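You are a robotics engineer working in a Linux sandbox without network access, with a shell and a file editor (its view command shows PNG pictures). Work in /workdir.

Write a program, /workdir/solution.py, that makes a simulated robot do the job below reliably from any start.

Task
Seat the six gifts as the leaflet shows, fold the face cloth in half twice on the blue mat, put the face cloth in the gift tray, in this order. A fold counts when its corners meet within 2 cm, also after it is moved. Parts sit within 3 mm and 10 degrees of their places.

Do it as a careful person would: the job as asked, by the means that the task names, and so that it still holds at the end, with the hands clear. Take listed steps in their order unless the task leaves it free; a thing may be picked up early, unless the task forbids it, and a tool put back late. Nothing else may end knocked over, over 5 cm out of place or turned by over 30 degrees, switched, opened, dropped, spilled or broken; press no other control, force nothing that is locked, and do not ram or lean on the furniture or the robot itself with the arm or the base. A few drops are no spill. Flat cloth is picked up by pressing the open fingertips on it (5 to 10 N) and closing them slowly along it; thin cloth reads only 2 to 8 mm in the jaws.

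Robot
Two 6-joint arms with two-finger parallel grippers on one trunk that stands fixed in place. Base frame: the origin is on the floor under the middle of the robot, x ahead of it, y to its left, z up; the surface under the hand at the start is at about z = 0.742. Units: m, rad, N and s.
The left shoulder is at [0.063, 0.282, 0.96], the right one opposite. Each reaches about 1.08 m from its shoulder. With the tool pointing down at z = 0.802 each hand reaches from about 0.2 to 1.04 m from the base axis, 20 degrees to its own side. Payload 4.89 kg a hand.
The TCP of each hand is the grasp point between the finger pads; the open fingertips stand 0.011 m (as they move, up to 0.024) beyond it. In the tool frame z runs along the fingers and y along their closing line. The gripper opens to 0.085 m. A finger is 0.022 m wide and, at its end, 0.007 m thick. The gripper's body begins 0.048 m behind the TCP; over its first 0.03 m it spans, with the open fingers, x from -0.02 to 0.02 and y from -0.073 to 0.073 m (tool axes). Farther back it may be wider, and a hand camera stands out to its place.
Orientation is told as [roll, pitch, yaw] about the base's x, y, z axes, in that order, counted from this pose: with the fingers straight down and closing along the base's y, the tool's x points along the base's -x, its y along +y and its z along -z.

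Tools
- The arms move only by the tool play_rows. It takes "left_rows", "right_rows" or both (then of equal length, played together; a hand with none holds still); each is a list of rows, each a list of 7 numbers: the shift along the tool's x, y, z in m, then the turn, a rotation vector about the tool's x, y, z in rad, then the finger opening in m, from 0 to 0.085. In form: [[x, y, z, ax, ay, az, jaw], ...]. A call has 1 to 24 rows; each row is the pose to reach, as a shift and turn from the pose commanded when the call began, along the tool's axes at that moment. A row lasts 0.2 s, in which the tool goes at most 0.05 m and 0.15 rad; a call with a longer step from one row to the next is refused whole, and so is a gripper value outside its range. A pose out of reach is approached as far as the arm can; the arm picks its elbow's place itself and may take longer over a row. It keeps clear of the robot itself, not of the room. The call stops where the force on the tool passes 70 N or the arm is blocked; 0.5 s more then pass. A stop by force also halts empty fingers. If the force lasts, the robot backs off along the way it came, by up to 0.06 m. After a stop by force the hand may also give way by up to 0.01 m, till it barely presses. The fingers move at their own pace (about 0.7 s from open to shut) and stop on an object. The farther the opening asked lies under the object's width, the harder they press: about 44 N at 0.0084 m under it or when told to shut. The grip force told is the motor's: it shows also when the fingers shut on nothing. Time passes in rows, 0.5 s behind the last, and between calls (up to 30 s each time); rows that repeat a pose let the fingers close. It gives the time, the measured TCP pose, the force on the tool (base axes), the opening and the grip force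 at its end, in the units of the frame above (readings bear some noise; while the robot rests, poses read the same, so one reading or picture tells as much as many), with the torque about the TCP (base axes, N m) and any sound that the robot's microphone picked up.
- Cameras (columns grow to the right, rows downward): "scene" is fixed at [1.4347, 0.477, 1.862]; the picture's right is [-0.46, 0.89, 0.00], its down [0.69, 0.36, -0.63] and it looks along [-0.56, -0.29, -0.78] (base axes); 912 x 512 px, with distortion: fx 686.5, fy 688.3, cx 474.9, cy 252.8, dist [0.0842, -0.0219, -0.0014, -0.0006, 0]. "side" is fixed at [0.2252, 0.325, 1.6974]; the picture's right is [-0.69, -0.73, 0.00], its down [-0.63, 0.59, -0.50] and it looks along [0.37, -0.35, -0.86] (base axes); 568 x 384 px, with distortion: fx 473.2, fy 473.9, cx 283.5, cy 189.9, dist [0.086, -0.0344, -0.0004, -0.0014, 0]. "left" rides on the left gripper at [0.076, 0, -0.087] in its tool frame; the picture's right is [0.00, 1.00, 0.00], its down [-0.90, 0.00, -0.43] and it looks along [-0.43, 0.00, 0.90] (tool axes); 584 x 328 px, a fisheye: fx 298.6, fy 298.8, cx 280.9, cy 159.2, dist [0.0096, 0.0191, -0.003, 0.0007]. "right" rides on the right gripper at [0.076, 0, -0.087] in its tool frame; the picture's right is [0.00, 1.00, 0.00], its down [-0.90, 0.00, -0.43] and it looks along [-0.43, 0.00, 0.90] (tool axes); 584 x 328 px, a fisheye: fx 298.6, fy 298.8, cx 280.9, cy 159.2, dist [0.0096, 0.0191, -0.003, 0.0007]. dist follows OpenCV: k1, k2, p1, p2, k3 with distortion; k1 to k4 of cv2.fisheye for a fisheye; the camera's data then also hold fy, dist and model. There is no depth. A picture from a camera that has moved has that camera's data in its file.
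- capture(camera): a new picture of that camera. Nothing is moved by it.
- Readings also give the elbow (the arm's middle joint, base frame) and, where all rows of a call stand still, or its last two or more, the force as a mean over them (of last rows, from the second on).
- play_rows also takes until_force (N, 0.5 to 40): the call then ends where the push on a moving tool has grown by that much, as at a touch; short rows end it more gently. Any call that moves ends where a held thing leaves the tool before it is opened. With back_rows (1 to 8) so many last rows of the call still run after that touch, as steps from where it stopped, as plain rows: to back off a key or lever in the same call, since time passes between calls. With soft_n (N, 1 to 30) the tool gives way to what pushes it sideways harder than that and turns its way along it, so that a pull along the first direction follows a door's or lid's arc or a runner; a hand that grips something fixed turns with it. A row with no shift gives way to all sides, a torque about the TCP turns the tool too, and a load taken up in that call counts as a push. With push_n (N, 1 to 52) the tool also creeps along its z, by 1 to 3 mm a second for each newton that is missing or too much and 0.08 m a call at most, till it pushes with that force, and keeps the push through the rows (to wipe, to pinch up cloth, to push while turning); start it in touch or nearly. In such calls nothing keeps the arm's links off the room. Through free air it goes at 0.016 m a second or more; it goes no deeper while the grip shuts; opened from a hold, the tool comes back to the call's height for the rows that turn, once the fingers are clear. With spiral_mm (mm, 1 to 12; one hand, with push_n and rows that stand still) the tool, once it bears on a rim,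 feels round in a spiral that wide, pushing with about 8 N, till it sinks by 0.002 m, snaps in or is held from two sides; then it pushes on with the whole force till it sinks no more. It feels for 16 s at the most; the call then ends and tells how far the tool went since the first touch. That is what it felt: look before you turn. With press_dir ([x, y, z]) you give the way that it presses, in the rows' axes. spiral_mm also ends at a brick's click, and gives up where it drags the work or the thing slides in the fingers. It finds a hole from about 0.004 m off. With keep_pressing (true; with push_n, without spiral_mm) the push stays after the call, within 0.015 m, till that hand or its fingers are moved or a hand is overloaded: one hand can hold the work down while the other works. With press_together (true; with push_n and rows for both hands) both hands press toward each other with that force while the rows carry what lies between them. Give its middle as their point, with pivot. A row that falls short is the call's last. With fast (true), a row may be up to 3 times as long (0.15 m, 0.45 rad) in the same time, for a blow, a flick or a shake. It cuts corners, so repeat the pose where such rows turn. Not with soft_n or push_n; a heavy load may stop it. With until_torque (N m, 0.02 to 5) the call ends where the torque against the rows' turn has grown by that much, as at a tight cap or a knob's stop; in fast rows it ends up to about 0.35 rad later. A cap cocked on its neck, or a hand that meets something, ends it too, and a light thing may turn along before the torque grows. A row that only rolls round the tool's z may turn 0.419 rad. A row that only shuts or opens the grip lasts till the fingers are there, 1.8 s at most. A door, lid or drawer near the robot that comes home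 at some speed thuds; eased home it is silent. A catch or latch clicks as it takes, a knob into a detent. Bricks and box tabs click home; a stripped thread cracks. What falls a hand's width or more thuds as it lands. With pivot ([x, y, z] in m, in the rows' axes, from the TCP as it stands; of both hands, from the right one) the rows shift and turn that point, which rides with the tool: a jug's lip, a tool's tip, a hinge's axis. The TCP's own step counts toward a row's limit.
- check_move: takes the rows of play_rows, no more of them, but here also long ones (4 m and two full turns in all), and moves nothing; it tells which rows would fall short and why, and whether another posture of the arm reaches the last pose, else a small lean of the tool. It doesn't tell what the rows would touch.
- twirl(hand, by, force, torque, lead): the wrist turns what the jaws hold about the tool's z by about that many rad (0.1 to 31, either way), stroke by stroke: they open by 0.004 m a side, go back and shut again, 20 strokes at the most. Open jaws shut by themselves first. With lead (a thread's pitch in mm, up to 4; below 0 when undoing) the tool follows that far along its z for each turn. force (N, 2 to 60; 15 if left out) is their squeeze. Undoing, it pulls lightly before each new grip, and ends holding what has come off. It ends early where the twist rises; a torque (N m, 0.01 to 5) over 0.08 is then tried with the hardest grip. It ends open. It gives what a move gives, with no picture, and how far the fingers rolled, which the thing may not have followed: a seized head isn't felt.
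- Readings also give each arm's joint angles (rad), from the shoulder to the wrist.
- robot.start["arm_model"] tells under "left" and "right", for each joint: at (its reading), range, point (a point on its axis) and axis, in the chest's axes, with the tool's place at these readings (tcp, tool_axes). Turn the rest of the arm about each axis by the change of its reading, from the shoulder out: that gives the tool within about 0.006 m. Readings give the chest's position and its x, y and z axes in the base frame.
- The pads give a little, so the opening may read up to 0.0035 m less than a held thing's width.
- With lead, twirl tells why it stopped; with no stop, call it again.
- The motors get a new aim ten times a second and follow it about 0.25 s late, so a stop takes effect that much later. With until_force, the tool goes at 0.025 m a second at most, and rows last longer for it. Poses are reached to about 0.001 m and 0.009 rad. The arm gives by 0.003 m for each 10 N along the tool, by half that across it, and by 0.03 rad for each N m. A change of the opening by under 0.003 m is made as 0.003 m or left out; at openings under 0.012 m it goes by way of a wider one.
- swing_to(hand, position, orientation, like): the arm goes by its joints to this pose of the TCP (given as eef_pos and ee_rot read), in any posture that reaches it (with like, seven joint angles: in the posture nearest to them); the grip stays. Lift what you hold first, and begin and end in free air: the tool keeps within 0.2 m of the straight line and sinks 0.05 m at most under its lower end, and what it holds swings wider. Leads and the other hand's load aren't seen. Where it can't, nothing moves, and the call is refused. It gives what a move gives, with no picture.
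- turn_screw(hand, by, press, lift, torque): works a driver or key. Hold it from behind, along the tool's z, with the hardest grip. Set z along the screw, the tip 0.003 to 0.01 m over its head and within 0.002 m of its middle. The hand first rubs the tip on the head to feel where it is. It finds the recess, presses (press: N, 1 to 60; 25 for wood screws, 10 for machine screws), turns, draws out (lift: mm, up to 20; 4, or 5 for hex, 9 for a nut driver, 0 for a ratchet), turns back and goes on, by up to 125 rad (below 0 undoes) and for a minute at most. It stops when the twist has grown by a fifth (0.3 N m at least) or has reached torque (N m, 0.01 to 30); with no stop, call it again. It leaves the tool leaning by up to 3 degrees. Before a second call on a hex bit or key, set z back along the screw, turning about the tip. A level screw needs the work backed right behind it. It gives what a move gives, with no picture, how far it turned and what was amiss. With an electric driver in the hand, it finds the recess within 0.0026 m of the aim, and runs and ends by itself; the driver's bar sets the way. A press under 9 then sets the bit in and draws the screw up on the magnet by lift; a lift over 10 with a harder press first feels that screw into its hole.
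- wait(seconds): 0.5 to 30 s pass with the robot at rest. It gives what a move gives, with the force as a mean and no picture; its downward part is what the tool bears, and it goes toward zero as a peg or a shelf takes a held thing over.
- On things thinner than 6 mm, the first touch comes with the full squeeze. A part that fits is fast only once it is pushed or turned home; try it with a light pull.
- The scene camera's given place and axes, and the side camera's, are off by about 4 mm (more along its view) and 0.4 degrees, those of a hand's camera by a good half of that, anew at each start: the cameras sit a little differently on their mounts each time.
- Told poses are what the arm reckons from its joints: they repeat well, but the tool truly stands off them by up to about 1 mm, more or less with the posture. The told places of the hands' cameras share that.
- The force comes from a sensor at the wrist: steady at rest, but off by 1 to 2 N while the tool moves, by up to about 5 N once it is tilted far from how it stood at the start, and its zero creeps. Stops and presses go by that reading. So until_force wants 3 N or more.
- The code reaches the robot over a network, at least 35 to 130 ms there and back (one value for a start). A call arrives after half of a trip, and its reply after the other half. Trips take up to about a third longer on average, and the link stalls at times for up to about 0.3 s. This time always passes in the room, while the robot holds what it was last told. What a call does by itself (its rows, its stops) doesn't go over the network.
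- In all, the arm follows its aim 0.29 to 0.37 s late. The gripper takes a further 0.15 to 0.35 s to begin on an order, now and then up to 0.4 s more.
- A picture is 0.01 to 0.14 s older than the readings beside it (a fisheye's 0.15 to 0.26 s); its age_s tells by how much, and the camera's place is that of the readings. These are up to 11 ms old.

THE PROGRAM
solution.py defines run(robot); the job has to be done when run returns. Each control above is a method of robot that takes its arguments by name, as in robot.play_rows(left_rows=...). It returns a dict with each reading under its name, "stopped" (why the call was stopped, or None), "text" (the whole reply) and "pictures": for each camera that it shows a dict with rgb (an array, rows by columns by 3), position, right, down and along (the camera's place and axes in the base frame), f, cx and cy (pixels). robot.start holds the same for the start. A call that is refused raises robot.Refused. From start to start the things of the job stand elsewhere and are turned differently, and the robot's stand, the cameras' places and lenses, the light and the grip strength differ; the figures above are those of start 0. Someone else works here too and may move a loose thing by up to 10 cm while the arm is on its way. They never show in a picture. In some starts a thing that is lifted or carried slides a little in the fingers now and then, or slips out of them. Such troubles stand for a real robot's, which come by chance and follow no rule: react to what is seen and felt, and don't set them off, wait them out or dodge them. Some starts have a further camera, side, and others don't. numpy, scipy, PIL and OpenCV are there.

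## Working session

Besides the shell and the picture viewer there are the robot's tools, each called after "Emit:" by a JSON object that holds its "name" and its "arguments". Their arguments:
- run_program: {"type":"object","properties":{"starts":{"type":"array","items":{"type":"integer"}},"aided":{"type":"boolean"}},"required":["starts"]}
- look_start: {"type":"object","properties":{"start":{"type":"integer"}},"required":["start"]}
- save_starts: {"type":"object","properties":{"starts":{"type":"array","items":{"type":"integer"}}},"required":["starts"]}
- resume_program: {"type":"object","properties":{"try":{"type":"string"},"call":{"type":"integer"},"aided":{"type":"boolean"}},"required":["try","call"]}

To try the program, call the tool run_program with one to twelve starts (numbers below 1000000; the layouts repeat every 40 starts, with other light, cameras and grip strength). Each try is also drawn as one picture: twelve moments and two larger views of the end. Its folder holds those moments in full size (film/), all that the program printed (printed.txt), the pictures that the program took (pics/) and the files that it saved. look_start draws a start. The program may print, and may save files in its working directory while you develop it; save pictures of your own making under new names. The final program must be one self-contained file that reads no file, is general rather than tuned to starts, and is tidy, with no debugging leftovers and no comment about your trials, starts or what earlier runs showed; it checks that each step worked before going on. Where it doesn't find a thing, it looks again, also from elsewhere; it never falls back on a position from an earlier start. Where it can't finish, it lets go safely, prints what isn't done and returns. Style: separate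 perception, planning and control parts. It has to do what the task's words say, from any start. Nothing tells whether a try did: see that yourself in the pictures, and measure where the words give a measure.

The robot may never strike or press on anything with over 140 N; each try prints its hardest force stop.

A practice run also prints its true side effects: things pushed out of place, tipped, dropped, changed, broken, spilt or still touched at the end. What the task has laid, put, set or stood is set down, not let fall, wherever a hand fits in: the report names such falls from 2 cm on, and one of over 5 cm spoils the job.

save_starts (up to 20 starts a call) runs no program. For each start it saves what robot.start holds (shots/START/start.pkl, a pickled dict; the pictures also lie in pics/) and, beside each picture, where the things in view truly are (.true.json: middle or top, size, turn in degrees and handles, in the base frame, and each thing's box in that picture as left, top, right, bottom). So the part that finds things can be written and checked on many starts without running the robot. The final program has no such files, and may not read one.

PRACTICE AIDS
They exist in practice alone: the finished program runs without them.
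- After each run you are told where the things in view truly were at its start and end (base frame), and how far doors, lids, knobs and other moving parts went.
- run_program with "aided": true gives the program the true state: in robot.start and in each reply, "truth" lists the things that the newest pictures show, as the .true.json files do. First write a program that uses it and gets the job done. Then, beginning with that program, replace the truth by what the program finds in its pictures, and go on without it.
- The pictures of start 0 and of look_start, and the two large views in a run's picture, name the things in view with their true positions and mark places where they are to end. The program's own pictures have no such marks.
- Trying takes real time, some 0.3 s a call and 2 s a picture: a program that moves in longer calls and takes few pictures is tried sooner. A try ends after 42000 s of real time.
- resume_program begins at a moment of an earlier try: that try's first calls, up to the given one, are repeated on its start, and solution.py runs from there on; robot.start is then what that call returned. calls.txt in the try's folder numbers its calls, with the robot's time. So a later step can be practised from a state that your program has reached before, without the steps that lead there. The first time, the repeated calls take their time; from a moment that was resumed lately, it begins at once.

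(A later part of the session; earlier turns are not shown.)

Emit:
{"name": "run_program", "arguments": {"starts": [641,647,648,654,655,657,659,660,661,663,664,666], "aided": true}}

```text
start 641: the program ran to its end; ended at 2061 s after 812 calls; force stops 0; side effects: none; picture: runs/069_start641/film.png
truly, at the start (base frame, m): gift tray middle [0.368, 0.004, 0.759], turned -171.0 degrees; face cream jar middle [0.558, -0.081, 0.76], turned 60.0 degrees; serum bottle middle [0.708, 0.085, 0.754], turned 97.0 degrees; eye cream pot middle [0.593, 0.104, 0.756], turned -176.0 degrees; lip balm pot middle [0.745, -0.14, 0.756], turned -174.0 degrees; guest soap middle [0.607, 0.002, 0.754], turned 160.0 degrees; guest soap middle [0.516, 0.036, 0.754], turned 63.0 degrees; face cloth middle [0.885, 0.034, 0.765], its own corners [[0.942, 0.079, 0.745], [0.849, -0.002, 0.748], [0.792, -0.042, 0.745], [0.95, 0.006, 0.762]], 24% lying open; blue mat top [0.619, 0.003, 0.742], turned -173.0 degrees; gift tray top [0.376, -0.048, 0.746], turned -171.0 degrees; gift leaflet middle [0.573, -0.351, 0.873], turned -173.0 degrees
truly, at the end (base frame, m): gift tray middle [0.369, 0.01, 0.759], turned -172.0 degrees; face cream jar middle [0.427, 0.106, 0.784], turned 68.0 degrees; serum bottle middle [0.373, 0.098, 0.778], turned -173.0 degrees; eye cream pot middle [0.33, 0.068, 0.78], turned -166.0 degrees; lip balm pot middle [0.323, 0.118, 0.78], turned -137.0 degrees; guest soap middle [0.285, 0.061, 0.778], turned -172.0 degrees; guest soap middle [0.278, 0.112, 0.778], turned 7.0 degrees; face cloth middle [0.373, -0.052, 0.763], its own corners [[0.443, -0.1, 0.761], [0.441, -0.107, 0.753], [0.435, -0.104, 0.749], [0.443, -0.083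, 0.769]], 25% lying open; blue mat top [0.619, 0.003, 0.742], turned -173.0 degrees; gift tray top [0.376, -0.043, 0.746], turned -172.0 degrees; gift leaflet middle [0.573, -0.351, 0.873], turned -173.0 degrees
truly, parts that move: mailer right inner wall turns from 90 (shut) to 0 (open) degrees: 0 at the start, 0 to 0 on the way, 0 at the end; mailer right wall top turns from 90 (shut) to 0 (open) degrees: 0 at the start, 0 to 0 on the way, 0 at the end; mailer right back ear turns from 90 (shut) to 0 (open) degrees: 0 at the start, 0 to 0 on the way, 0 at the end; mailer right outer wall turns from 90 (shut) to 0 (open) degrees: -0 at the start, -0 to -0 on the way, -0 at the end; mailer right front ear turns from 90 (shut) to 0 (open) degrees: -0 at the start, -0 to -0 on the way, -0 at the end
Done: the six gifts are seated, and the face cloth lies folded twice in the tray.

start 647: the program ran to its end; ended at 2209 s after 914 calls; force stops 0; side effects: none; picture: runs/069_start647/film.png
truly, at the start (base frame, m): gift tray middle [0.448, -0.148, 0.759], turned 166.0 degrees; face cream jar middle [0.508, -0.357, 0.76], turned -4.0 degrees; serum bottle middle [0.7, -0.169, 0.754], turned -10.0 degrees; eye cream pot middle [0.818, -0.156, 0.756], turned 164.0 degrees; lip balm pot middle [0.601, -0.169, 0.756], turned 123.0 degrees; guest soap middle [0.592, -0.252, 0.754], turned -164.0 degrees; guest soap middle [0.647, -0.081, 0.754], turned -162.0 degrees; face cloth middle [0.87, -0.251, 0.767], its own corners [[0.942, -0.248, 0.745], [0.824, -0.261, 0.747], [0.761, -0.278, 0.745], [0.905, -0.299, 0.778]], 24% lying open; blue mat top [0.696, -0.226, 0.742], turned 167.0 degrees; gift tray top [0.435, -0.2, 0.746], turned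 166.0 degrees; gift leaflet middle [0.581, -0.558, 0.873], turned 166.0 degrees; boxed perfume middle [0.709, -0.835, 0.925], turned 83.0 degrees
truly, at the end (base frame, m): gift tray middle [0.447, -0.141, 0.759], turned 163.0 degrees; face cream jar middle [0.539, -0.077, 0.784], turned -12.0 degrees; serum bottle middle [0.487, -0.062, 0.778], turned 163.0 degrees; eye cream pot middle [0.435, -0.072, 0.78], turned 148.0 degrees; lip balm pot middle [0.45, -0.023, 0.78], turned 110.0 degrees; guest soap middle [0.392, -0.058, 0.778], turned 163.0 degrees; guest soap middle [0.405, -0.011, 0.778], turned 163.0 degrees; face cloth middle [0.421, -0.193, 0.761], its own corners [[0.445, -0.279, 0.762], [0.456, -0.265, 0.77], [0.447, -0.269, 0.751], [0.448, -0.279, 0.756]], 27% lying open; blue mat top [0.696, -0.226, 0.742], turned 167.0 degrees; gift tray top [0.432, -0.192, 0.746], turned 163.0 degrees; gift leaflet middle [0.581, -0.558, 0.873], turned 166.0 degrees
truly, parts that move: mailer right inner wall turns from 90 (shut) to 0 (open) degrees: 0 at the start, 0 to 0 on the way, 0 at the end; mailer right wall top turns from 90 (shut) to 0 (open) degrees: 0 at the start, 0 to 0 on the way, 0 at the end; mailer right back ear turns from 90 (shut) to 0 (open) degrees: 0 at the start, 0 to 0 on the way, 0 at the end; mailer right outer wall turns from 90 (shut) to 0 (open) degrees: -0 at the start, -0 to -0 on the way, -0 at the end
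Done: the six gifts are seated, and the face cloth lies folded twice in the tray.

start 648: the program ran to its end; ended at 2277 s after 936 calls; force stops 0; side effects: none; picture: runs/069_start648/film.png
truly, at the start (base frame, m): gift tray middle [0.404, 0.022, 0.759], turned 179.0 degrees; face cream jar middle [0.522, -0.214, 0.76], turned 105.0 degrees; serum bottle middle [0.583, -0.064, 0.754], turned -17.0 degrees; eye cream pot middle [0.628, -0.199, 0.756], turned -36.0 degrees; lip balm pot middle [0.657, -0.051, 0.756], turned -145.0 degrees; guest soap middle [0.729, -0.195, 0.754], turned -173.0 degrees; guest soap middle [0.663, 0.08, 0.754], turned 0.0 degrees; face cloth middle [0.861, 0.026, 0.768], its own corners [[0.936, 0.036, 0.745], [0.816, 0.018, 0.745], [0.738, 0.017, 0.745], [0.904, -0.023, 0.773]], 24% lying open; blue mat top [0.642, -0.04, 0.742], turned 177.0 degrees; gift tray top [0.404, -0.031, 0.746], turned 179.0 degrees; gift leaflet middle [0.505, -0.372, 0.873], turned 173.0 degrees
truly, at the end (base frame, m): gift tray middle [0.399, 0.027, 0.759], turned 176.0 degrees; face cream jar middle [0.474, 0.11, 0.784], turned 102.0 degrees; serum bottle middle [0.421, 0.113, 0.778], turned 177.0 degrees; eye cream pot middle [0.372, 0.091, 0.78], turned -39.0 degrees; lip balm pot middle [0.375, 0.143, 0.78], turned -148.0 degrees; guest soap middle [0.327, 0.094, 0.778], turned 176.0 degrees; guest soap middle [0.33, 0.144, 0.778], turned -3.0 degrees; face cloth middle [0.401, -0.031, 0.759], its own corners [[0.339, -0.091, 0.751], [0.333, -0.077, 0.749], [0.338, -0.079, 0.767], [0.341, -0.095, 0.756]], 28% lying open; blue mat top [0.642, -0.04, 0.742], turned 177.0 degrees; gift tray top [0.396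, -0.026, 0.746], turned 176.0 degrees; gift leaflet middle [0.505, -0.372, 0.873], turned 173.0 degrees
truly, parts that move: mailer right inner wall turns from 90 (shut) to 0 (open) degrees: 0 at the start, 0 to 0 on the way, 0 at the end; mailer right wall top turns from 90 (shut) to 0 (open) degrees: 0 at the start, 0 to 0 on the way, 0 at the end; mailer right outer wall turns from 90 (shut) to 0 (open) degrees: -0 at the start, -0 to -0 on the way, -0 at the end; mailer right front ear turns from 90 (shut) to 0 (open) degrees: -0 at the start, -0 to -0 on the way, -0 at the end; mailer right lid wing turns from 90 (shut) to 0 (open) degrees: 0 at the start, 0 to 0 on the way, 0 at the end; mailer right back ear turns from 90 (shut) to 0 (open) degrees: 0 at the start, 0 to 0 on the way, 0 at the end
Done: the six gifts are seated, and the face cloth lies folded twice in the tray.

start 654: the program ran to its end; ended at 1559 s after 653 calls; force stops 0; side effects: none; picture: runs/069_start654/film.png
truly, at the start (base frame, m): gift tray middle [0.395, 0.107, 0.759], turned -168.0 degrees; face cream jar middle [0.674, 0.092, 0.76], turned 0.0 degrees; serum bottle middle [0.631, -0.028, 0.754], turned 125.0 degrees; eye cream pot middle [0.684, 0.263, 0.756], turned -96.0 degrees; lip balm pot middle [0.537, 0.196, 0.756], turned 37.0 degrees; guest soap middle [0.572, 0.114, 0.754], turned 72.0 degrees; guest soap middle [0.584, 0.038, 0.754], turned -81.0 degrees; face cloth middle [0.829, 0.216, 0.768], its own corners [[0.879, 0.283, 0.745], [0.805, 0.181, 0.746], [0.756, 0.132, 0.745], [0.894, 0.197, 0.75]], 23% lying open; blue mat top [0.636, 0.124, 0.742], turned -168.0 degrees; gift tray top [0.406, 0.055, 0.746], turned -168.0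 degrees; gift leaflet middle [0.603, -0.23, 0.873], turned -172.0 degrees
truly, at the end (base frame, m): gift tray middle [0.391, 0.11, 0.759], turned -170.0 degrees; face cream jar middle [0.444, 0.209, 0.784], turned 13.0 degrees; serum bottle middle [0.391, 0.2, 0.778], turned -170.0 degrees; eye cream pot middle [0.349, 0.166, 0.78], turned -86.0 degrees; lip balm pot middle [0.34, 0.217, 0.78], turned 50.0 degrees; guest soap middle [0.304, 0.159, 0.778], turned 10.0 degrees; guest soap middle [0.295, 0.208, 0.778], turned -170.0 degrees; face cloth middle [0.391, 0.054, 0.762], its own corners [[0.412, 0.131, 0.749], [0.435, 0.117, 0.762], [0.431, 0.132, 0.756], [0.414, 0.137, 0.754]], 26% lying open; blue mat top [0.636, 0.124, 0.742], turned -168.0 degrees; gift tray top [0.401, 0.058, 0.746], turned -170.0 degrees
truly, parts that move: mailer right inner wall turns from 90 (shut) to 0 (open) degrees: 0 at the start, 0 to 0 on the way, 0 at the end; mailer right wall top turns from 90 (shut) to 0 (open) degrees: 0 at the start, 0 to 0 on the way, 0 at the end; mailer right outer wall turns from 90 (shut) to 0 (open) degrees: -0 at the start, -0 to -0 on the way, -0 at the end; mailer right back ear turns from 90 (shut) to 0 (open) degrees: 0 at the start, 0 to 0 on the way, 0 at the end; mailer right front ear turns from 90 (shut) to 0 (open) degrees: -0 at the start, -0 to -0 on the way, -0 at the end
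Done: the six gifts are seated, and the face cloth lies folded twice in the tray.

start 655: the program ran to its end; ended at 2420 s after 954 calls; force stops 0; side effects: none; picture: runs/069_start655/film.png
truly, at the start (base frame, m): gift tray middle [0.46, -0.104, 0.759], turned 176.0 degrees; face cream jar middle [0.643, -0.134, 0.76], turned -8.0 degrees; serum bottle middle [0.637, 0.004, 0.754], turned -171.0 degrees; eye cream pot middle [0.82, -0.121, 0.756], turned 91.0 degrees; lip balm pot middle [0.631, 0.111, 0.756], turned -41.0 degrees; guest soap middle [0.682, -0.254, 0.754], turned 27.0 degrees; guest soap middle [0.815, 0.096, 0.754], turned -42.0 degrees; face cloth middle [0.924, -0.029, 0.767], its own corners [[0.977, 0.013, 0.745], [0.886, -0.061, 0.745], [0.839, -0.102, 0.745], [0.98, -0.061, 0.778]], 23% lying open; blue mat top [0.696, -0.063, 0.742], turned -179.0 degrees; gift tray top [0.456, -0.157, 0.746], turned 176.0 degrees; gift leaflet middle [0.721, -0.409, 0.873], turned 177.0 degrees; boxed perfume middle [0.864, -0.649, 0.925], turned 98.0 degrees; boxed perfume middle [0.938, -0.647, 0.925], turned 96.0 degrees
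truly, at the end (base frame, m): gift tray middle [0.463, -0.104, 0.759], turned 176.0 degrees; face cream jar middle [0.538, -0.02, 0.784], turned -11.0 degrees; serum bottle middle [0.484, -0.018, 0.778], turned 176.0 degrees; eye cream pot middle [0.435, -0.039, 0.78], turned 87.0 degrees; lip balm pot middle [0.439, 0.012, 0.78], turned -46.0 degrees; guest soap middle [0.39, -0.036, 0.778], turned -4.0 degrees; guest soap middle [0.394, 0.014, 0.778], turned -4.0 degrees; face cloth middle [0.446, -0.162, 0.762], its own corners [[0.496, -0.217, 0.749], [0.497, -0.233, 0.751], [0.495, -0.237, 0.755], [0.498, -0.221, 0.767]], 25% lying open; blue mat top [0.696, -0.063, 0.742], turned -179.0 degrees; gift tray top [0.459, -0.157, 0.746], turned 176.0 degrees
truly, parts that move: mailer right inner wall turns from 90 (shut) to 0 (open) degrees: 0 at the start, 0 to 0 on the way, 0 at the end; mailer right wall top turns from 90 (shut) to 0 (open) degrees: 0 at the start, 0 to 0 on the way, 0 at the end; mailer right outer wall turns from 90 (shut) to 0 (open) degrees: -0 at the start, -0 to -0 on the way, -0 at the end; mailer right front ear turns from 90 (shut) to 0 (open) degrees: -0 at the start, -0 to -0 on the way, -0 at the end; mailer right back ear turns from 90 (shut) to 0 (open) degrees: 0 at the start, 0 to 0 on the way, 0 at the end; mailer right lid wing turns from 90 (shut) to 0 (open) degrees: 0 at the start, 0 to 0 on the way, 0 at the end
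Done: the six gifts are seated, and the face cloth lies folded twice in the tray.

start 657: the program ran to its end; ended at 2354 s after 936 calls; force stops 1, the hardest at 82 N; side effects: none; picture: runs/069_start657/film.png
truly, at the start (base frame, m): gift tray middle [0.411, -0.115, 0.759], turned -171.0 degrees; face cream jar middle [0.623, -0.04, 0.76], turned -108.0 degrees; serum bottle middle [0.636, 0.068, 0.754], turned -161.0 degrees; eye cream pot middle [0.681, -0.176, 0.756], turned 155.0 degrees; lip balm pot middle [0.808, -0.107, 0.756], turned -63.0 degrees; guest soap middle [0.753, 0.024, 0.754], turned 117.0 degrees; guest soap middle [0.54, 0.117, 0.754], turned -134.0 degrees; face cloth middle [0.882, -0.038, 0.769], its own corners [[0.945, 0.01, 0.745], [0.845, -0.054, 0.745], [0.781, -0.095, 0.745], [0.938, -0.073, 0.755]], 23% lying open; blue mat top [0.642, -0.066, 0.742], turned -177.0 degrees; gift tray top [0.419, -0.167, 0.746], turned -171.0 degrees; gift leaflet middle [0.58, -0.423, 0.873], turned -179.0 degrees; boxed perfume middle [0.826, -0.647, 0.925], turned 100.0 degrees; boxed perfume middle [0.899, -0.643, 0.925], turned 97.0 degrees; boxed perfume middle [0.829, -0.72, 0.925], turned 97.0 degrees; boxed perfume middle [0.899, -0.717, 0.925], turned 87.0 degrees
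truly, at the end (base frame, m): gift tray middle [0.41, -0.113, 0.759], turned -171.0 degrees; face cream jar middle [0.465, -0.015, 0.784], turned -103.0 degrees; serum bottle middle [0.411, -0.025, 0.778], turned -171.0 degrees; eye cream pot middle [0.369, -0.056, 0.78], turned 163.0 degrees; lip balm pot middle [0.361, -0.005, 0.78], turned -54.0 degrees; guest soap middle [0.325, -0.064, 0.778], turned -171.0 degrees; guest soap middle [0.316, -0.013, 0.778], turned -171.0 degrees; face cloth middle [0.413, -0.172, 0.765], its own corners [[0.481, -0.224, 0.772], [0.465, -0.238, 0.757], [0.472, -0.224, 0.752], [0.48, -0.212, 0.775]], 24% lying open; blue mat top [0.642, -0.066, 0.742], turned -177.0 degrees; gift tray top [0.418, -0.166, 0.746], turned -171.0 degrees; gift leaflet middle [0.58, -0.423, 0.873], turned -179.0 degrees
truly, parts that move: mailer right inner wall turns from 90 (shut) to 0 (open) degrees: 0 at the start, 0 to 0 on the way, 0 at the end; mailer right wall top turns from 90 (shut) to 0 (open) degrees: 0 at the start, 0 to 0 on the way, 0 at the end; mailer right outer wall turns from 90 (shut) to 0 (open) degrees: -0 at the start, -0 to -0 on the way, -0 at the end; mailer right front ear turns from 90 (shut) to 0 (open) degrees: -0 at the start, -0 to -0 on the way, -0 at the end; mailer right back ear turns from 90 (shut) to 0 (open) degrees: 0 at the start, 0 to 0 on the way, 0 at the end; mailer right lid wing turns from 90 (shut) to 0 (open) degrees: 0 at the start, 0 to 0 on the way, 0 at the end
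Done: the six gifts are seated, and the face cloth lies folded twice in the tray.

start 659: the program ran to its end; ended at 2253 s after 901 calls; force stops 0; side effects: none; picture: runs/069_start659/film.png
truly, at the start (base frame, m): gift tray middle [0.46, 0.018, 0.759], turned 176.0 degrees; face cream jar middle [0.702, 0.078, 0.76], turned -64.0 degrees; serum bottle middle [0.802, 0.089, 0.754], turned -128.0 degrees; eye cream pot middle [0.674, -0.107, 0.756], turned 49.0 degrees; lip balm pot middle [0.603, -0.159, 0.756], turned -15.0 degrees; guest soap middle [0.537, 0.209, 0.754], turned 169.0 degrees; guest soap middle [0.686, 0.164, 0.754], turned 109.0 degrees; face cloth middle [0.958, 0.008, 0.769], its own corners [[1.023, 0.056, 0.745], [0.925, -0.021, 0.746], [0.871, -0.062, 0.745], [1.018, -0.023, 0.768]], 23% lying open; blue mat top [0.707, -0.007, 0.742], turned 173.0 degrees; gift tray top [0.456, -0.034, 0.746], turned 176.0 degrees; gift leaflet middle [0.646, -0.333, 0.873], turned 175.0 degrees
truly, at the end (base frame, m): gift tray middle [0.459, 0.017, 0.759], turned 173.0 degrees; face cream jar middle [0.538, 0.097, 0.784], turned -66.0 degrees; serum bottle middle [0.485, 0.104, 0.778], turned 173.0 degrees; eye cream pot middle [0.435, 0.085, 0.78], turned 45.0 degrees; lip balm pot middle [0.442, 0.135, 0.78], turned -21.0 degrees; guest soap middle [0.39, 0.09, 0.778], turned 173.0 degrees; guest soap middle [0.396, 0.14, 0.778], turned 173.0 degrees; face cloth middle [0.455, -0.024, 0.767], its own corners [[0.39, -0.079, 0.767], [0.386, -0.067, 0.786], [0.391, -0.063, 0.759], [0.387, -0.067, 0.764]], 22% lying open; blue mat top [0.707, -0.007, 0.742], turned 173.0 degrees; gift tray top [0.452, -0.035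, 0.746], turned 173.0 degrees
truly, parts that move: mailer right inner wall turns from 90 (shut) to 0 (open) degrees: 0 at the start, 0 to 0 on the way, 0 at the end; mailer right wall top turns from 90 (shut) to 0 (open) degrees: 0 at the start, 0 to 0 on the way, 0 at the end; mailer right outer wall turns from 90 (shut) to 0 (open) degrees: -0 at the start, -0 to -0 on the way, -0 at the end; mailer right front ear turns from 90 (shut) to 0 (open) degrees: -0 at the start, -0 to -0 on the way, -0 at the end
Stopped: time.
Not done: the face cloth does not lie folded twice in the tray.

start 660: the program ran to its end; ended at 2252 s after 881 calls; force stops 0; side effects: none; picture: runs/069_start660/film.png
truly, at the start (base frame, m): gift tray middle [0.445, 0.05, 0.759], turned -179.0 degrees; face cream jar middle [0.601, -0.12, 0.76], turned 54.0 degrees; serum bottle middle [0.785, -0.156, 0.754], turned -17.0 degrees; eye cream pot middle [0.492, -0.164, 0.756], turned -162.0 degrees; lip balm pot middle [0.673, -0.215, 0.756], turned 123.0 degrees; guest soap middle [0.643, 0.006, 0.754], turned -142.0 degrees; guest soap middle [0.715, 0.082, 0.754], turned 130.0 degrees; face cloth middle [0.856, 0.003, 0.769], its own corners [[0.925, 0.024, 0.745], [0.817, -0.013, 0.745], [0.75, -0.032, 0.745], [0.89, -0.053, 0.767]], 25% lying open; blue mat top [0.657, -0.037, 0.742], turned 175.0 degrees; gift tray top [0.446, -0.003, 0.746], turned -179.0 degrees; gift leaflet middle [0.554, -0.375, 0.873], turned 170.0 degrees; boxed perfume middle [0.757, -0.638, 0.925], turned 91.0 degrees
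truly, at the end (base frame, m): gift tray middle [0.447, 0.05, 0.759], turned -179.0 degrees; face cream jar middle [0.515, 0.139, 0.784], turned 55.0 degrees; serum bottle middle [0.461, 0.137, 0.778], turned -179.0 degrees; eye cream pot middle [0.414, 0.112, 0.78], turned -161.0 degrees; lip balm pot middle [0.413, 0.163, 0.78], turned 124.0 degrees; guest soap middle [0.369, 0.111, 0.778], turned -179.0 degrees; guest soap middle [0.368, 0.16, 0.778], turned -179.0 degrees; face cloth middle [0.441, -0.007, 0.766], its own corners [[0.491, -0.066, 0.753], [0.508, -0.044, 0.769], [0.507, -0.059, 0.765], [0.493, -0.073, 0.755]], 25% lying open; blue mat top [0.657, -0.037, 0.742], turned 175.0 degrees; gift tray top [0.448, -0.003, 0.746], turned -179.0 degrees; gift leaflet middle [0.554, -0.375, 0.873], turned 170.0 degrees
truly, parts that move: mailer right inner wall turns from 90 (shut) to 0 (open) degrees: 0 at the start, 0 to 0 on the way, 0 at the end; mailer right wall top turns from 90 (shut) to 0 (open) degrees: 0 at the start, 0 to 0 on the way, 0 at the end; mailer right outer wall turns from 90 (shut) to 0 (open) degrees: -0 at the start, -0 to -0 on the way, -0 at the end; mailer right front ear turns from 90 (shut) to 0 (open) degrees: -0 at the start, -0 to -0 on the way, -0 at the end; mailer right back ear turns from 90 (shut) to 0 (open) degrees: 0 at the start, 0 to 0 on the way, 0 at the end; mailer right lid wing turns from 90 (shut) to 0 (open) degrees: 0 at the start, 0 to 0 on the way, 0 at the end
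Done: the six gifts are seated, and the face cloth lies folded twice in the tray.

start 661: the program ran to its end; ended at 2082 s after 813 calls; force stops 0; side effects: none; picture: runs/069_start661/film.png
truly, at the start (base frame, m): gift tray middle [0.474, 0.128, 0.759], turned -172.0 degrees; face cream jar middle [0.642, 0.124, 0.76], turned 35.0 degrees; serum bottle middle [0.702, 0.203, 0.754], turned 105.0 degrees; eye cream pot middle [0.725, 0.031, 0.756], turned -51.0 degrees; lip balm pot middle [0.771, -0.05, 0.756], turned 130.0 degrees; guest soap middle [0.606, -0.092, 0.754], turned -54.0 degrees; guest soap middle [0.664, 0.271, 0.754], turned 163.0 degrees; face cloth middle [0.936, 0.085, 0.767], its own corners [[0.985, 0.148, 0.745], [0.906, 0.051, 0.746], [0.859, 0.008, 0.745], [0.999, 0.05, 0.745]], 22% lying open; blue mat top [0.684, 0.1, 0.742], turned -177.0 degrees; gift tray top [0.482, 0.076, 0.746], turned -172.0 degrees; gift leaflet middle [0.618, -0.249, 0.873], turned -178.0 degrees
truly, at the end (base frame, m): gift tray middle [0.48, 0.13, 0.759], turned -173.0 degrees; face cream jar middle [0.539, 0.225, 0.784], turned 42.0 degrees; serum bottle middle [0.485, 0.219, 0.778], turned -173.0 degrees; eye cream pot middle [0.442, 0.189, 0.78], turned -39.0 degrees; lip balm pot middle [0.436, 0.239, 0.78], turned 135.0 degrees; guest soap middle [0.397, 0.183, 0.778], turned 7.0 degrees; guest soap middle [0.391, 0.232, 0.778], turned -173.0 degrees; face cloth middle [0.483, 0.088, 0.764], its own corners [[0.536, 0.032, 0.769], [0.552, 0.062, 0.75], [0.557, 0.051, 0.761], [0.551, 0.034, 0.768]], 24% lying open; blue mat top [0.684, 0.1, 0.742], turned -177.0 degrees; gift tray top [0.487, 0.077, 0.746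], turned -173.0 degrees
truly, parts that move: mailer right inner wall turns from 90 (shut) to 0 (open) degrees: 0 at the start, 0 to 0 on the way, 0 at the end; mailer right wall top turns from 90 (shut) to 0 (open) degrees: 0 at the start, 0 to 0 on the way, 0 at the end; mailer right front ear turns from 90 (shut) to 0 (open) degrees: -0 at the start, -0 to -0 on the way, -0 at the end; mailer right outer wall turns from 90 (shut) to 0 (open) degrees: -0 at the start, -0 to -0 on the way, -0 at the end; mailer right back ear turns from 90 (shut) to 0 (open) degrees: 0 at the start, 0 to 0 on the way, 0 at the end
Done: the six gifts are seated, and the face cloth lies folded twice in the tray.

start 663: the program ran to its end; ended at 1848 s after 741 calls; force stops 0; side effects: none; picture: runs/069_start663/film.png
truly, at the start (base frame, m): gift tray middle [0.363, -0.057, 0.759], turned 178.0 degrees; face cream jar middle [0.619, -0.235, 0.76], turned 145.0 degrees; serum bottle middle [0.65, 0.059, 0.754], turned 150.0 degrees; eye cream pot middle [0.517, -0.075, 0.756], turned -99.0 degrees; lip balm pot middle [0.558, 0.084, 0.756], turned 130.0 degrees; guest soap middle [0.544, -0.159, 0.754], turned 21.0 degrees; guest soap middle [0.457, 0.138, 0.754], turned 76.0 degrees; face cloth middle [0.831, -0.016, 0.768], its own corners [[0.903, 0.014, 0.745], [0.793, -0.038, 0.747], [0.721, -0.065, 0.745], [0.887, -0.052, 0.774]], 25% lying open; blue mat top [0.615, -0.066, 0.742], turned -179.0 degrees; gift tray top [0.361, -0.11, 0.746], turned 178.0 degrees; gift leaflet middle [0.497, -0.417, 0.873], turned -179.0 degrees; boxed perfume middle [0.778, -0.653, 0.925], turned 98.0 degrees; boxed perfume middle [0.852, -0.651, 0.925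], turned 95.0 degrees
truly, at the end (base frame, m): gift tray middle [0.358, -0.051, 0.759], turned 175.0 degrees; face cream jar middle [0.435, 0.03, 0.784], turned 110.0 degrees; serum bottle middle [0.382, 0.035, 0.778], turned 175.0 degrees; eye cream pot middle [0.333, 0.015, 0.78], turned -102.0 degrees; lip balm pot middle [0.338, 0.065, 0.78], turned 129.0 degrees; guest soap middle [0.288, 0.019, 0.778], turned -5.0 degrees; guest soap middle [0.292, 0.068, 0.778], turned -4.0 degrees; face cloth middle [0.34, -0.11, 0.763], its own corners [[0.406, -0.166, 0.758], [0.399, -0.167, 0.749], [0.387, -0.172, 0.749], [0.405, -0.154, 0.763]], 25% lying open; blue mat top [0.615, -0.066, 0.742], turned -179.0 degrees; gift tray top [0.354, -0.104, 0.746], turned 175.0 degrees; gift leaflet middle [0.497, -0.417, 0.873], turned -179.0 degrees
truly, parts that move: mailer right inner wall turns from 90 (shut) to 0 (open) degrees: 0 at the start, 0 to 0 on the way, 0 at the end; mailer right wall top turns from 90 (shut) to 0 (open) degrees: 0 at the start, 0 to 0 on the way, 0 at the end; mailer right back ear turns from 90 (shut) to 0 (open) degrees: 0 at the start, 0 to 0 on the way, 0 at the end; mailer right outer wall turns from 90 (shut) to 0 (open) degrees: -0 at the start, -0 to -0 on the way, -0 at the end; mailer right lid wing turns from 90 (shut) to 0 (open) degrees: 0 at the start, 0 to 0 on the way, 0 at the end
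Done: the six gifts are seated, and the face cloth lies folded twice in the tray.

start 664: the program ran to its end; ended at 1825 s after 739 calls; force stops 0; side effects: none; picture: runs/069_start664/film.png
truly, at the start (base frame, m): gift tray middle [0.435, -0.147, 0.759], turned 177.0 degrees; face cream jar middle [0.646, -0.302, 0.76], turned -173.0 degrees; serum bottle middle [0.629, -0.177, 0.754], turned -63.0 degrees; eye cream pot middle [0.579, -0.295, 0.756], turned 98.0 degrees; lip balm pot middle [0.767, -0.027, 0.756], turned -23.0 degrees; guest soap middle [0.441, -0.346, 0.754], turned -151.0 degrees; guest soap middle [0.683, -0.078, 0.754], turned -71.0 degrees; face cloth middle [0.924, -0.258, 0.766], its own corners [[1.001, -0.268, 0.745], [0.881, -0.281, 0.749], [0.8, -0.268, 0.745], [0.956, -0.301, 0.787]], 26% lying open; blue mat top [0.677, -0.219, 0.742], turned 172.0 degrees; gift tray top [0.432, -0.2, 0.746], turned 177.0 degrees; gift leaflet middle [0.568, -0.545, 0.873], turned 171.0 degrees
truly, at the end (base frame, m): gift tray middle [0.437, -0.147, 0.759], turned 177.0 degrees; face cream jar middle [0.512, -0.063, 0.784], turned -173.0 degrees; serum bottle middle [0.457, -0.06, 0.778], turned 177.0 degrees; eye cream pot middle [0.409, -0.082, 0.78], turned 96.0 degrees; lip balm pot middle [0.412, -0.031, 0.78], turned -26.0 degrees; guest soap middle [0.364, -0.08, 0.778], turned 177.0 degrees; guest soap middle [0.366, -0.03, 0.778], turned -3.0 degrees; face cloth middle [0.427, -0.194, 0.766], its own corners [[0.48, -0.254, 0.749], [0.484, -0.256, 0.766], [0.476, -0.254, 0.782], [0.492, -0.228, 0.751]], 23% lying open; blue mat top [0.677, -0.219, 0.742], turned 172.0 degrees; gift tray top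 [0.434, -0.2, 0.746], turned 177.0 degrees; gift leaflet middle [0.568, -0.545, 0.873], turned 171.0 degrees
truly, parts that move: mailer right inner wall turns from 90 (shut) to 0 (open) degrees: 0 at the start, 0 to 0 on the way, 0 at the end; mailer right wall top turns from 90 (shut) to 0 (open) degrees: 0 at the start, 0 to 0 on the way, 0 at the end
Done: the six gifts are seated, and the face cloth lies folded twice in the tray.

start 666: the program ran to its end; ended at 2033 s after 848 calls; force stops 0; side effects: none; picture: runs/069_start666/film.png
truly, at the start (base frame, m): gift tray middle [0.444, 0.094, 0.759], turned -168.0 degrees; face cream jar middle [0.722, 0.077, 0.76], turned -126.0 degrees; serum bottle middle [0.757, -0.035, 0.754], turned 167.0 degrees; eye cream pot middle [0.666, -0.019, 0.756], turned 150.0 degrees; lip balm pot middle [0.729, 0.17, 0.756], turned -140.0 degrees; guest soap middle [0.581, 0.16, 0.754], turned 80.0 degrees; guest soap middle [0.763, 0.299, 0.754], turned 128.0 degrees; face cloth middle [0.939, 0.117, 0.769], its own corners [[0.979, 0.188, 0.745], [0.914, 0.079, 0.746], [0.882, 0.021, 0.745], [1.003, 0.114, 0.768]], 22% lying open; blue mat top [0.687, 0.098, 0.742], turned -169.0 degrees; gift tray top [0.456, 0.042, 0.746], turned -168.0 degrees; gift leaflet middle [0.697, -0.243, 0.873], turned -170.0 degrees
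truly, at the end (base frame, m): gift tray middle [0.444, 0.094, 0.759], turned -168.0 degrees; face cream jar middle [0.494, 0.195, 0.784], turned -113.0 degrees; serum bottle middle [0.441, 0.183, 0.778], turned -168.0 degrees; eye cream pot middle [0.4, 0.149, 0.78], turned 163.0 degrees; lip balm pot middle [0.39, 0.199, 0.78], turned -127.0 degrees; guest soap middle [0.356, 0.14, 0.778], turned 12.0 degrees; guest soap middle [0.345, 0.188, 0.778], turned -168.0 degrees; face cloth middle [0.45, 0.033, 0.766], its own corners [[0.511, 0.086, 0.769], [0.49, 0.082, 0.75], [0.505, 0.097, 0.763], [0.51, 0.092, 0.762]], 23% lying open; blue mat top [0.687, 0.098, 0.742], turned -169.0 degrees; gift tray top [0.455, 0.042, 0.746], turned -168.0 degrees
truly, parts that move: mailer right inner wall turns from 90 (shut) to 0 (open) degrees: 0 at the start, 0 to 0 on the way, 0 at the end; mailer right wall top turns from 90 (shut) to 0 (open) degrees: 0 at the start, 0 to 0 on the way, 0 at the end; mailer right outer wall turns from 90 (shut) to 0 (open) degrees: -0 at the start, -0 to -0 on the way, -0 at the end; mailer right back ear turns from 90 (shut) to 0 (open) degrees: 0 at the start, 0 to 0 on the way, 0 at the end; mailer right front ear turns from 90 (shut) to 0 (open) degrees: -0 at the start, -0 to -0 on the way, -0 at the end
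Stopped: time.
Not done: the face cloth does not lie folded twice in the tray.
```

```bash
cd /workdir && cp solution.py solution_q3_exp.py && cp solution_068.py solution.py && wc -l solution.py && ls runs | grep '^069' && grep -n STOP runs/069_start657/log.txt; cat exp/q3.py
```

```text
2716 solution.py
069_start641
069_start647
069_start648
069_start654
069_start655
069_start657
069_start659
069_start660
069_start661
069_start663
069_start664
069_start666
235:[765 t1921] STOP stopped in row 23 (right hand): the force on the tool passed its limit at 82 N (the readings are from after the stop); the commanded pose is now the measured one
T0=time.time(); MINUTES=100
def uvb(q):
    u,v=unit(q[0]-q[3]+q[1]-q[2]),q[0]-q[1]; return np.array([u,leftward(u)*np.sign(leftward(u)@v)]).T
def tell(tag,q,**x):
    K=KK(); P=K[:,:2]; a=(P-P[0])@uvb(q); S=norm(P[:,None]-P).max(); log('X',tag,'u',mm(a[1:,0]),'v',mm(a[1:,1]),'z',mm(K[:,2]-TABLE),'S%.0f D%.0f'%(S*1000,norm(K[:,None]-K).max()*1000),x); ev('tell',tag=tag,K=K,quad=q.copy(),**x); return S
VARS={'slow':(.006,16,.066),'high':(.024,1,.066),'low':(.0005,16,.066),'base':(.006,1,.066),'highslow':(.02,12,.052)}
_ss=stow_stroke
def stow_stroke(stack,place):
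    k=_ss(stack,place); z,n,w=VARS[ST['var']]; dn=lambda x:x._replace(point=x.point+UP*(z-.006))
    take=[x._replace(point=x.point+UP*.004,opening=min(x.opening,.07)) for x in k.take] if ST['again'] else k.take
    return k._replace(take=take,lead=k.lead[:-1]+[dn(k.lead[-1])],leave=[dn(x)._replace(opening=w) for x in k.leave])
def carry1(s,cloth,stack,again):
    ST['again']=again; ST['k']=ST.get('k',ST['n'])+1; var=ST['var']=list(VARS)[ST['k']%len(VARS)]
    if var=='base' and not again: var=ST['var']='slow'
    if again:
        turn=wrap(s.bench.tray[2]-heading(stack[1]-stack[0]),np.pi/2); place=turned(stack-stack.mean(0),turn); place+=to_world(s.bench.tray,box(*COMPARTMENT).mean(0))-.011*unit(place[0])
        P=best_hand(s.bench,stow_stroke(stack,place)); plan=P and Stowing(0,P,place)
    else: plan=plan_stowing(s.bench,stack)
    if not plan: log('X no plan'); ST['k']-=1; return None
    P,H,A=plan.handling,s.hands,s.arms; h=list(P.strokes)[0]; H.get_ready(P,cloth); tell('pre',stack,var=var,again=again); T=P.poses('take')
    H.touch(T); H.close(T); ST.update(w=[round(A.width(h)*1e3,1)],tk=[tips(T[h][1])]); s.eyes.robot.capture(camera=h); tell('shut',stack,w=ST['w'][0])
    H.lead(P.poses('lead'),.012); L=P.poses('leave')[h]; n=VARS[var][1]
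    if n>1: A.play({h:[L[0]._replace(opening=o) for o in np.linspace(.013,L[0].opening,n)]+L[:1]})
    else: A.follow({h:L[:1]},step=.003,turn=.05)
    A.follow({h:L[1:]},step=.01); A.rise(h,CLOTH_HOVER); s.bench.cloth=plan.place
    return plan.place
def stow(s,cloth,stack):
    persist(s.arms,partial(s.eyes.view_insert,HANDS,0.0,0.25),3,'tray'); r=carry1(s,cloth,stack,0)
    if r is None: raise Setback('no plan')
    return r
ClothFolder.stow=stow; after(ClothFolder,'stow')
_hb=hem_between
def hem_between(a,b,o):
    r=_hb(a,b,o); D=norm(own()[:,None,:2]-[a.point,b.point]); return (r[0]+.3 if D.min(0).max()<.012 and D.argmin(0).sum()%2 and r[0]>.02 else 0.3*r[0]*(D.min(0).max()<.03)*(D.argmin(0).sum()%2)),r[1]
def cs(s,place):
    for i in range(1,8):
        try: cloth,q=s.eyes.find_folded(place,5)
        except Setback: tell('end',place); raise
        S=tell('end',q)
        if i==1: s.pat(cloth,q,5); s.eyes.robot.capture(camera=list(ST['plan'].strokes)[0]); S=tell('pat',q)
        if S>.025 or i==7 or time.time()-T0>MINUTES*60: break
        B=uvb(q); place=carry1(s,cloth,q+B@(KK()[:,:2]@B).max(0)-q[0],i)
        if place is None: break
    log('DONE min',round((time.time()-T0)/60))
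    if time.time()-T0<(MINUTES-25)*60:
        s.top_corners=[Corner(KK()[3,:2],bisector(q,0),np.pi/4,1.,True)]; raise Setback('again')
    return q
ClothFolder.check_stowed=cs; after(ClothFolder,'check_stowed'); CORNER_GAP=.024
_fc=Eyes.find_cloth
def fc2(s,*a):
    if not a and time.time()-T0>(MINUTES-8)*60: raise Unfinished('time')
    return _fc(s,*a)
Eyes.find_cloth=fc2
import builtins
def print(*a,**k):
    if 'file' in k or not str(a[0]).startswith('Setback'): builtins.print(*a,**k)
```

```bash
cd /workdir && cat t/stage.py; diff -r src src_068
```

```text
import sys; sys.path.insert(0,'/workdir/t')
from carry import *
np.set_printoptions(precision=1,suppress=True,linewidth=200)
R=np.array([[1,1],[1,-1]]).T/2**.5
def rel(e): return np.c_[(e['K'][:,:2]-e['K'][0,:2])@uv(e['quad'])[0]@R,e['K'][:,2]-TABLE]*1e3
S=lambda X,n=2:norm(X[:,:,None,:n]-X[:,None,:,:n]).max((1,2))
def trials(runs):
    T=[]
    for d in sorted(sum([glob.glob('runs/%s_*'%r) for r in runs],[])):
        for e in evs(d):
            if e['kind']!='tell': continue
            if e['tag']=='pre': T.append(dict(d=d,seq=[]))
            T[-1].setdefault(e['tag'],e); T[-1]['seq'].append(e)
    return [t for t in T if 'pat' in t]
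def show(nm,X,X0=None):
    D=X-X0 if X0 is not None else X
    print('%-8s n%d al'%(nm,len(X)),D[:,1:,0].mean(0),D[:,1:,0].std(0),'ac',D[:,1:,1].mean(0),D[:,1:,1].std(0),'z',X[:,:,2].mean(0),'S',np.percentile(S(X),[25,50,75,90]),'<18 %.2f <20 %.2f 3d %.2f'%((S(X)<18).mean(),(S(X)<20).mean(),(S(X,3)<20).mean()))
if __name__=='__main__':
  TT=trials(sys.argv[1:])
  for var in sorted({str(t['pre'].get('var')) for t in TT}):
    T=[t for t in TT if str(t['pre'].get('var'))==var]; print('VAR',var)
    X={k:np.array([rel(t[k]) for t in T]) for k in ('pre','shut','laid','end','pat')}
    show('pre',X['pre'])
    for a,b in zip(X,list(X)[1:]): show(b,X[b],X[a])
    show('total',X['pat'],X['pre'])
    for k in ('touch','shut','laid'): print(k,*[(f,np.percentile([t[k][f] for t in T],[10,50,90]).round(1).tolist()) for f in 'Fwg'])
  for last in (.04,.025,.012):
    P=[(rel(t['seq'][i+1]),rel(t['seq'][i-1])) for t in TT for i,e in enumerate(t['seq'][:-1]) if e['tag']=='shuffled' and e['last']==last]
    if P: show('sh%g'%last,*np.array(P).swapaxes(0,1))
diff -r src/45_plan_cloth.py src_068/45_plan_cloth.py
18c18
< FIRST_SHORT, SECOND_SHORT = 0.035, 0.038
---
> FIRST_SHORT, SECOND_SHORT = 0.035, 0.039
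26,28c26,27
< # That grip shifts the top layer away from the first crease, so it has to lie this much short; it
< # falls half as much short by itself.
< CARRY_CREEP = 0.006
---
> # That grip shifts the top layer away from the first crease, so it is laid this much short.
> CARRY_CREEP = 0.003
178,179c177
<     end = strip[1] + inset + CARRY_CREEP / 2 * unit(inset) - skew - SECOND_SHORT * way
<     lead = arc_knots(grip.take[-1], at_height(end, TABLE + 0.03))
---
>     lead = arc_knots(grip.take[-1], at_height(strip[1] + inset - skew - SECOND_SHORT * way, TABLE + 0.03))
```

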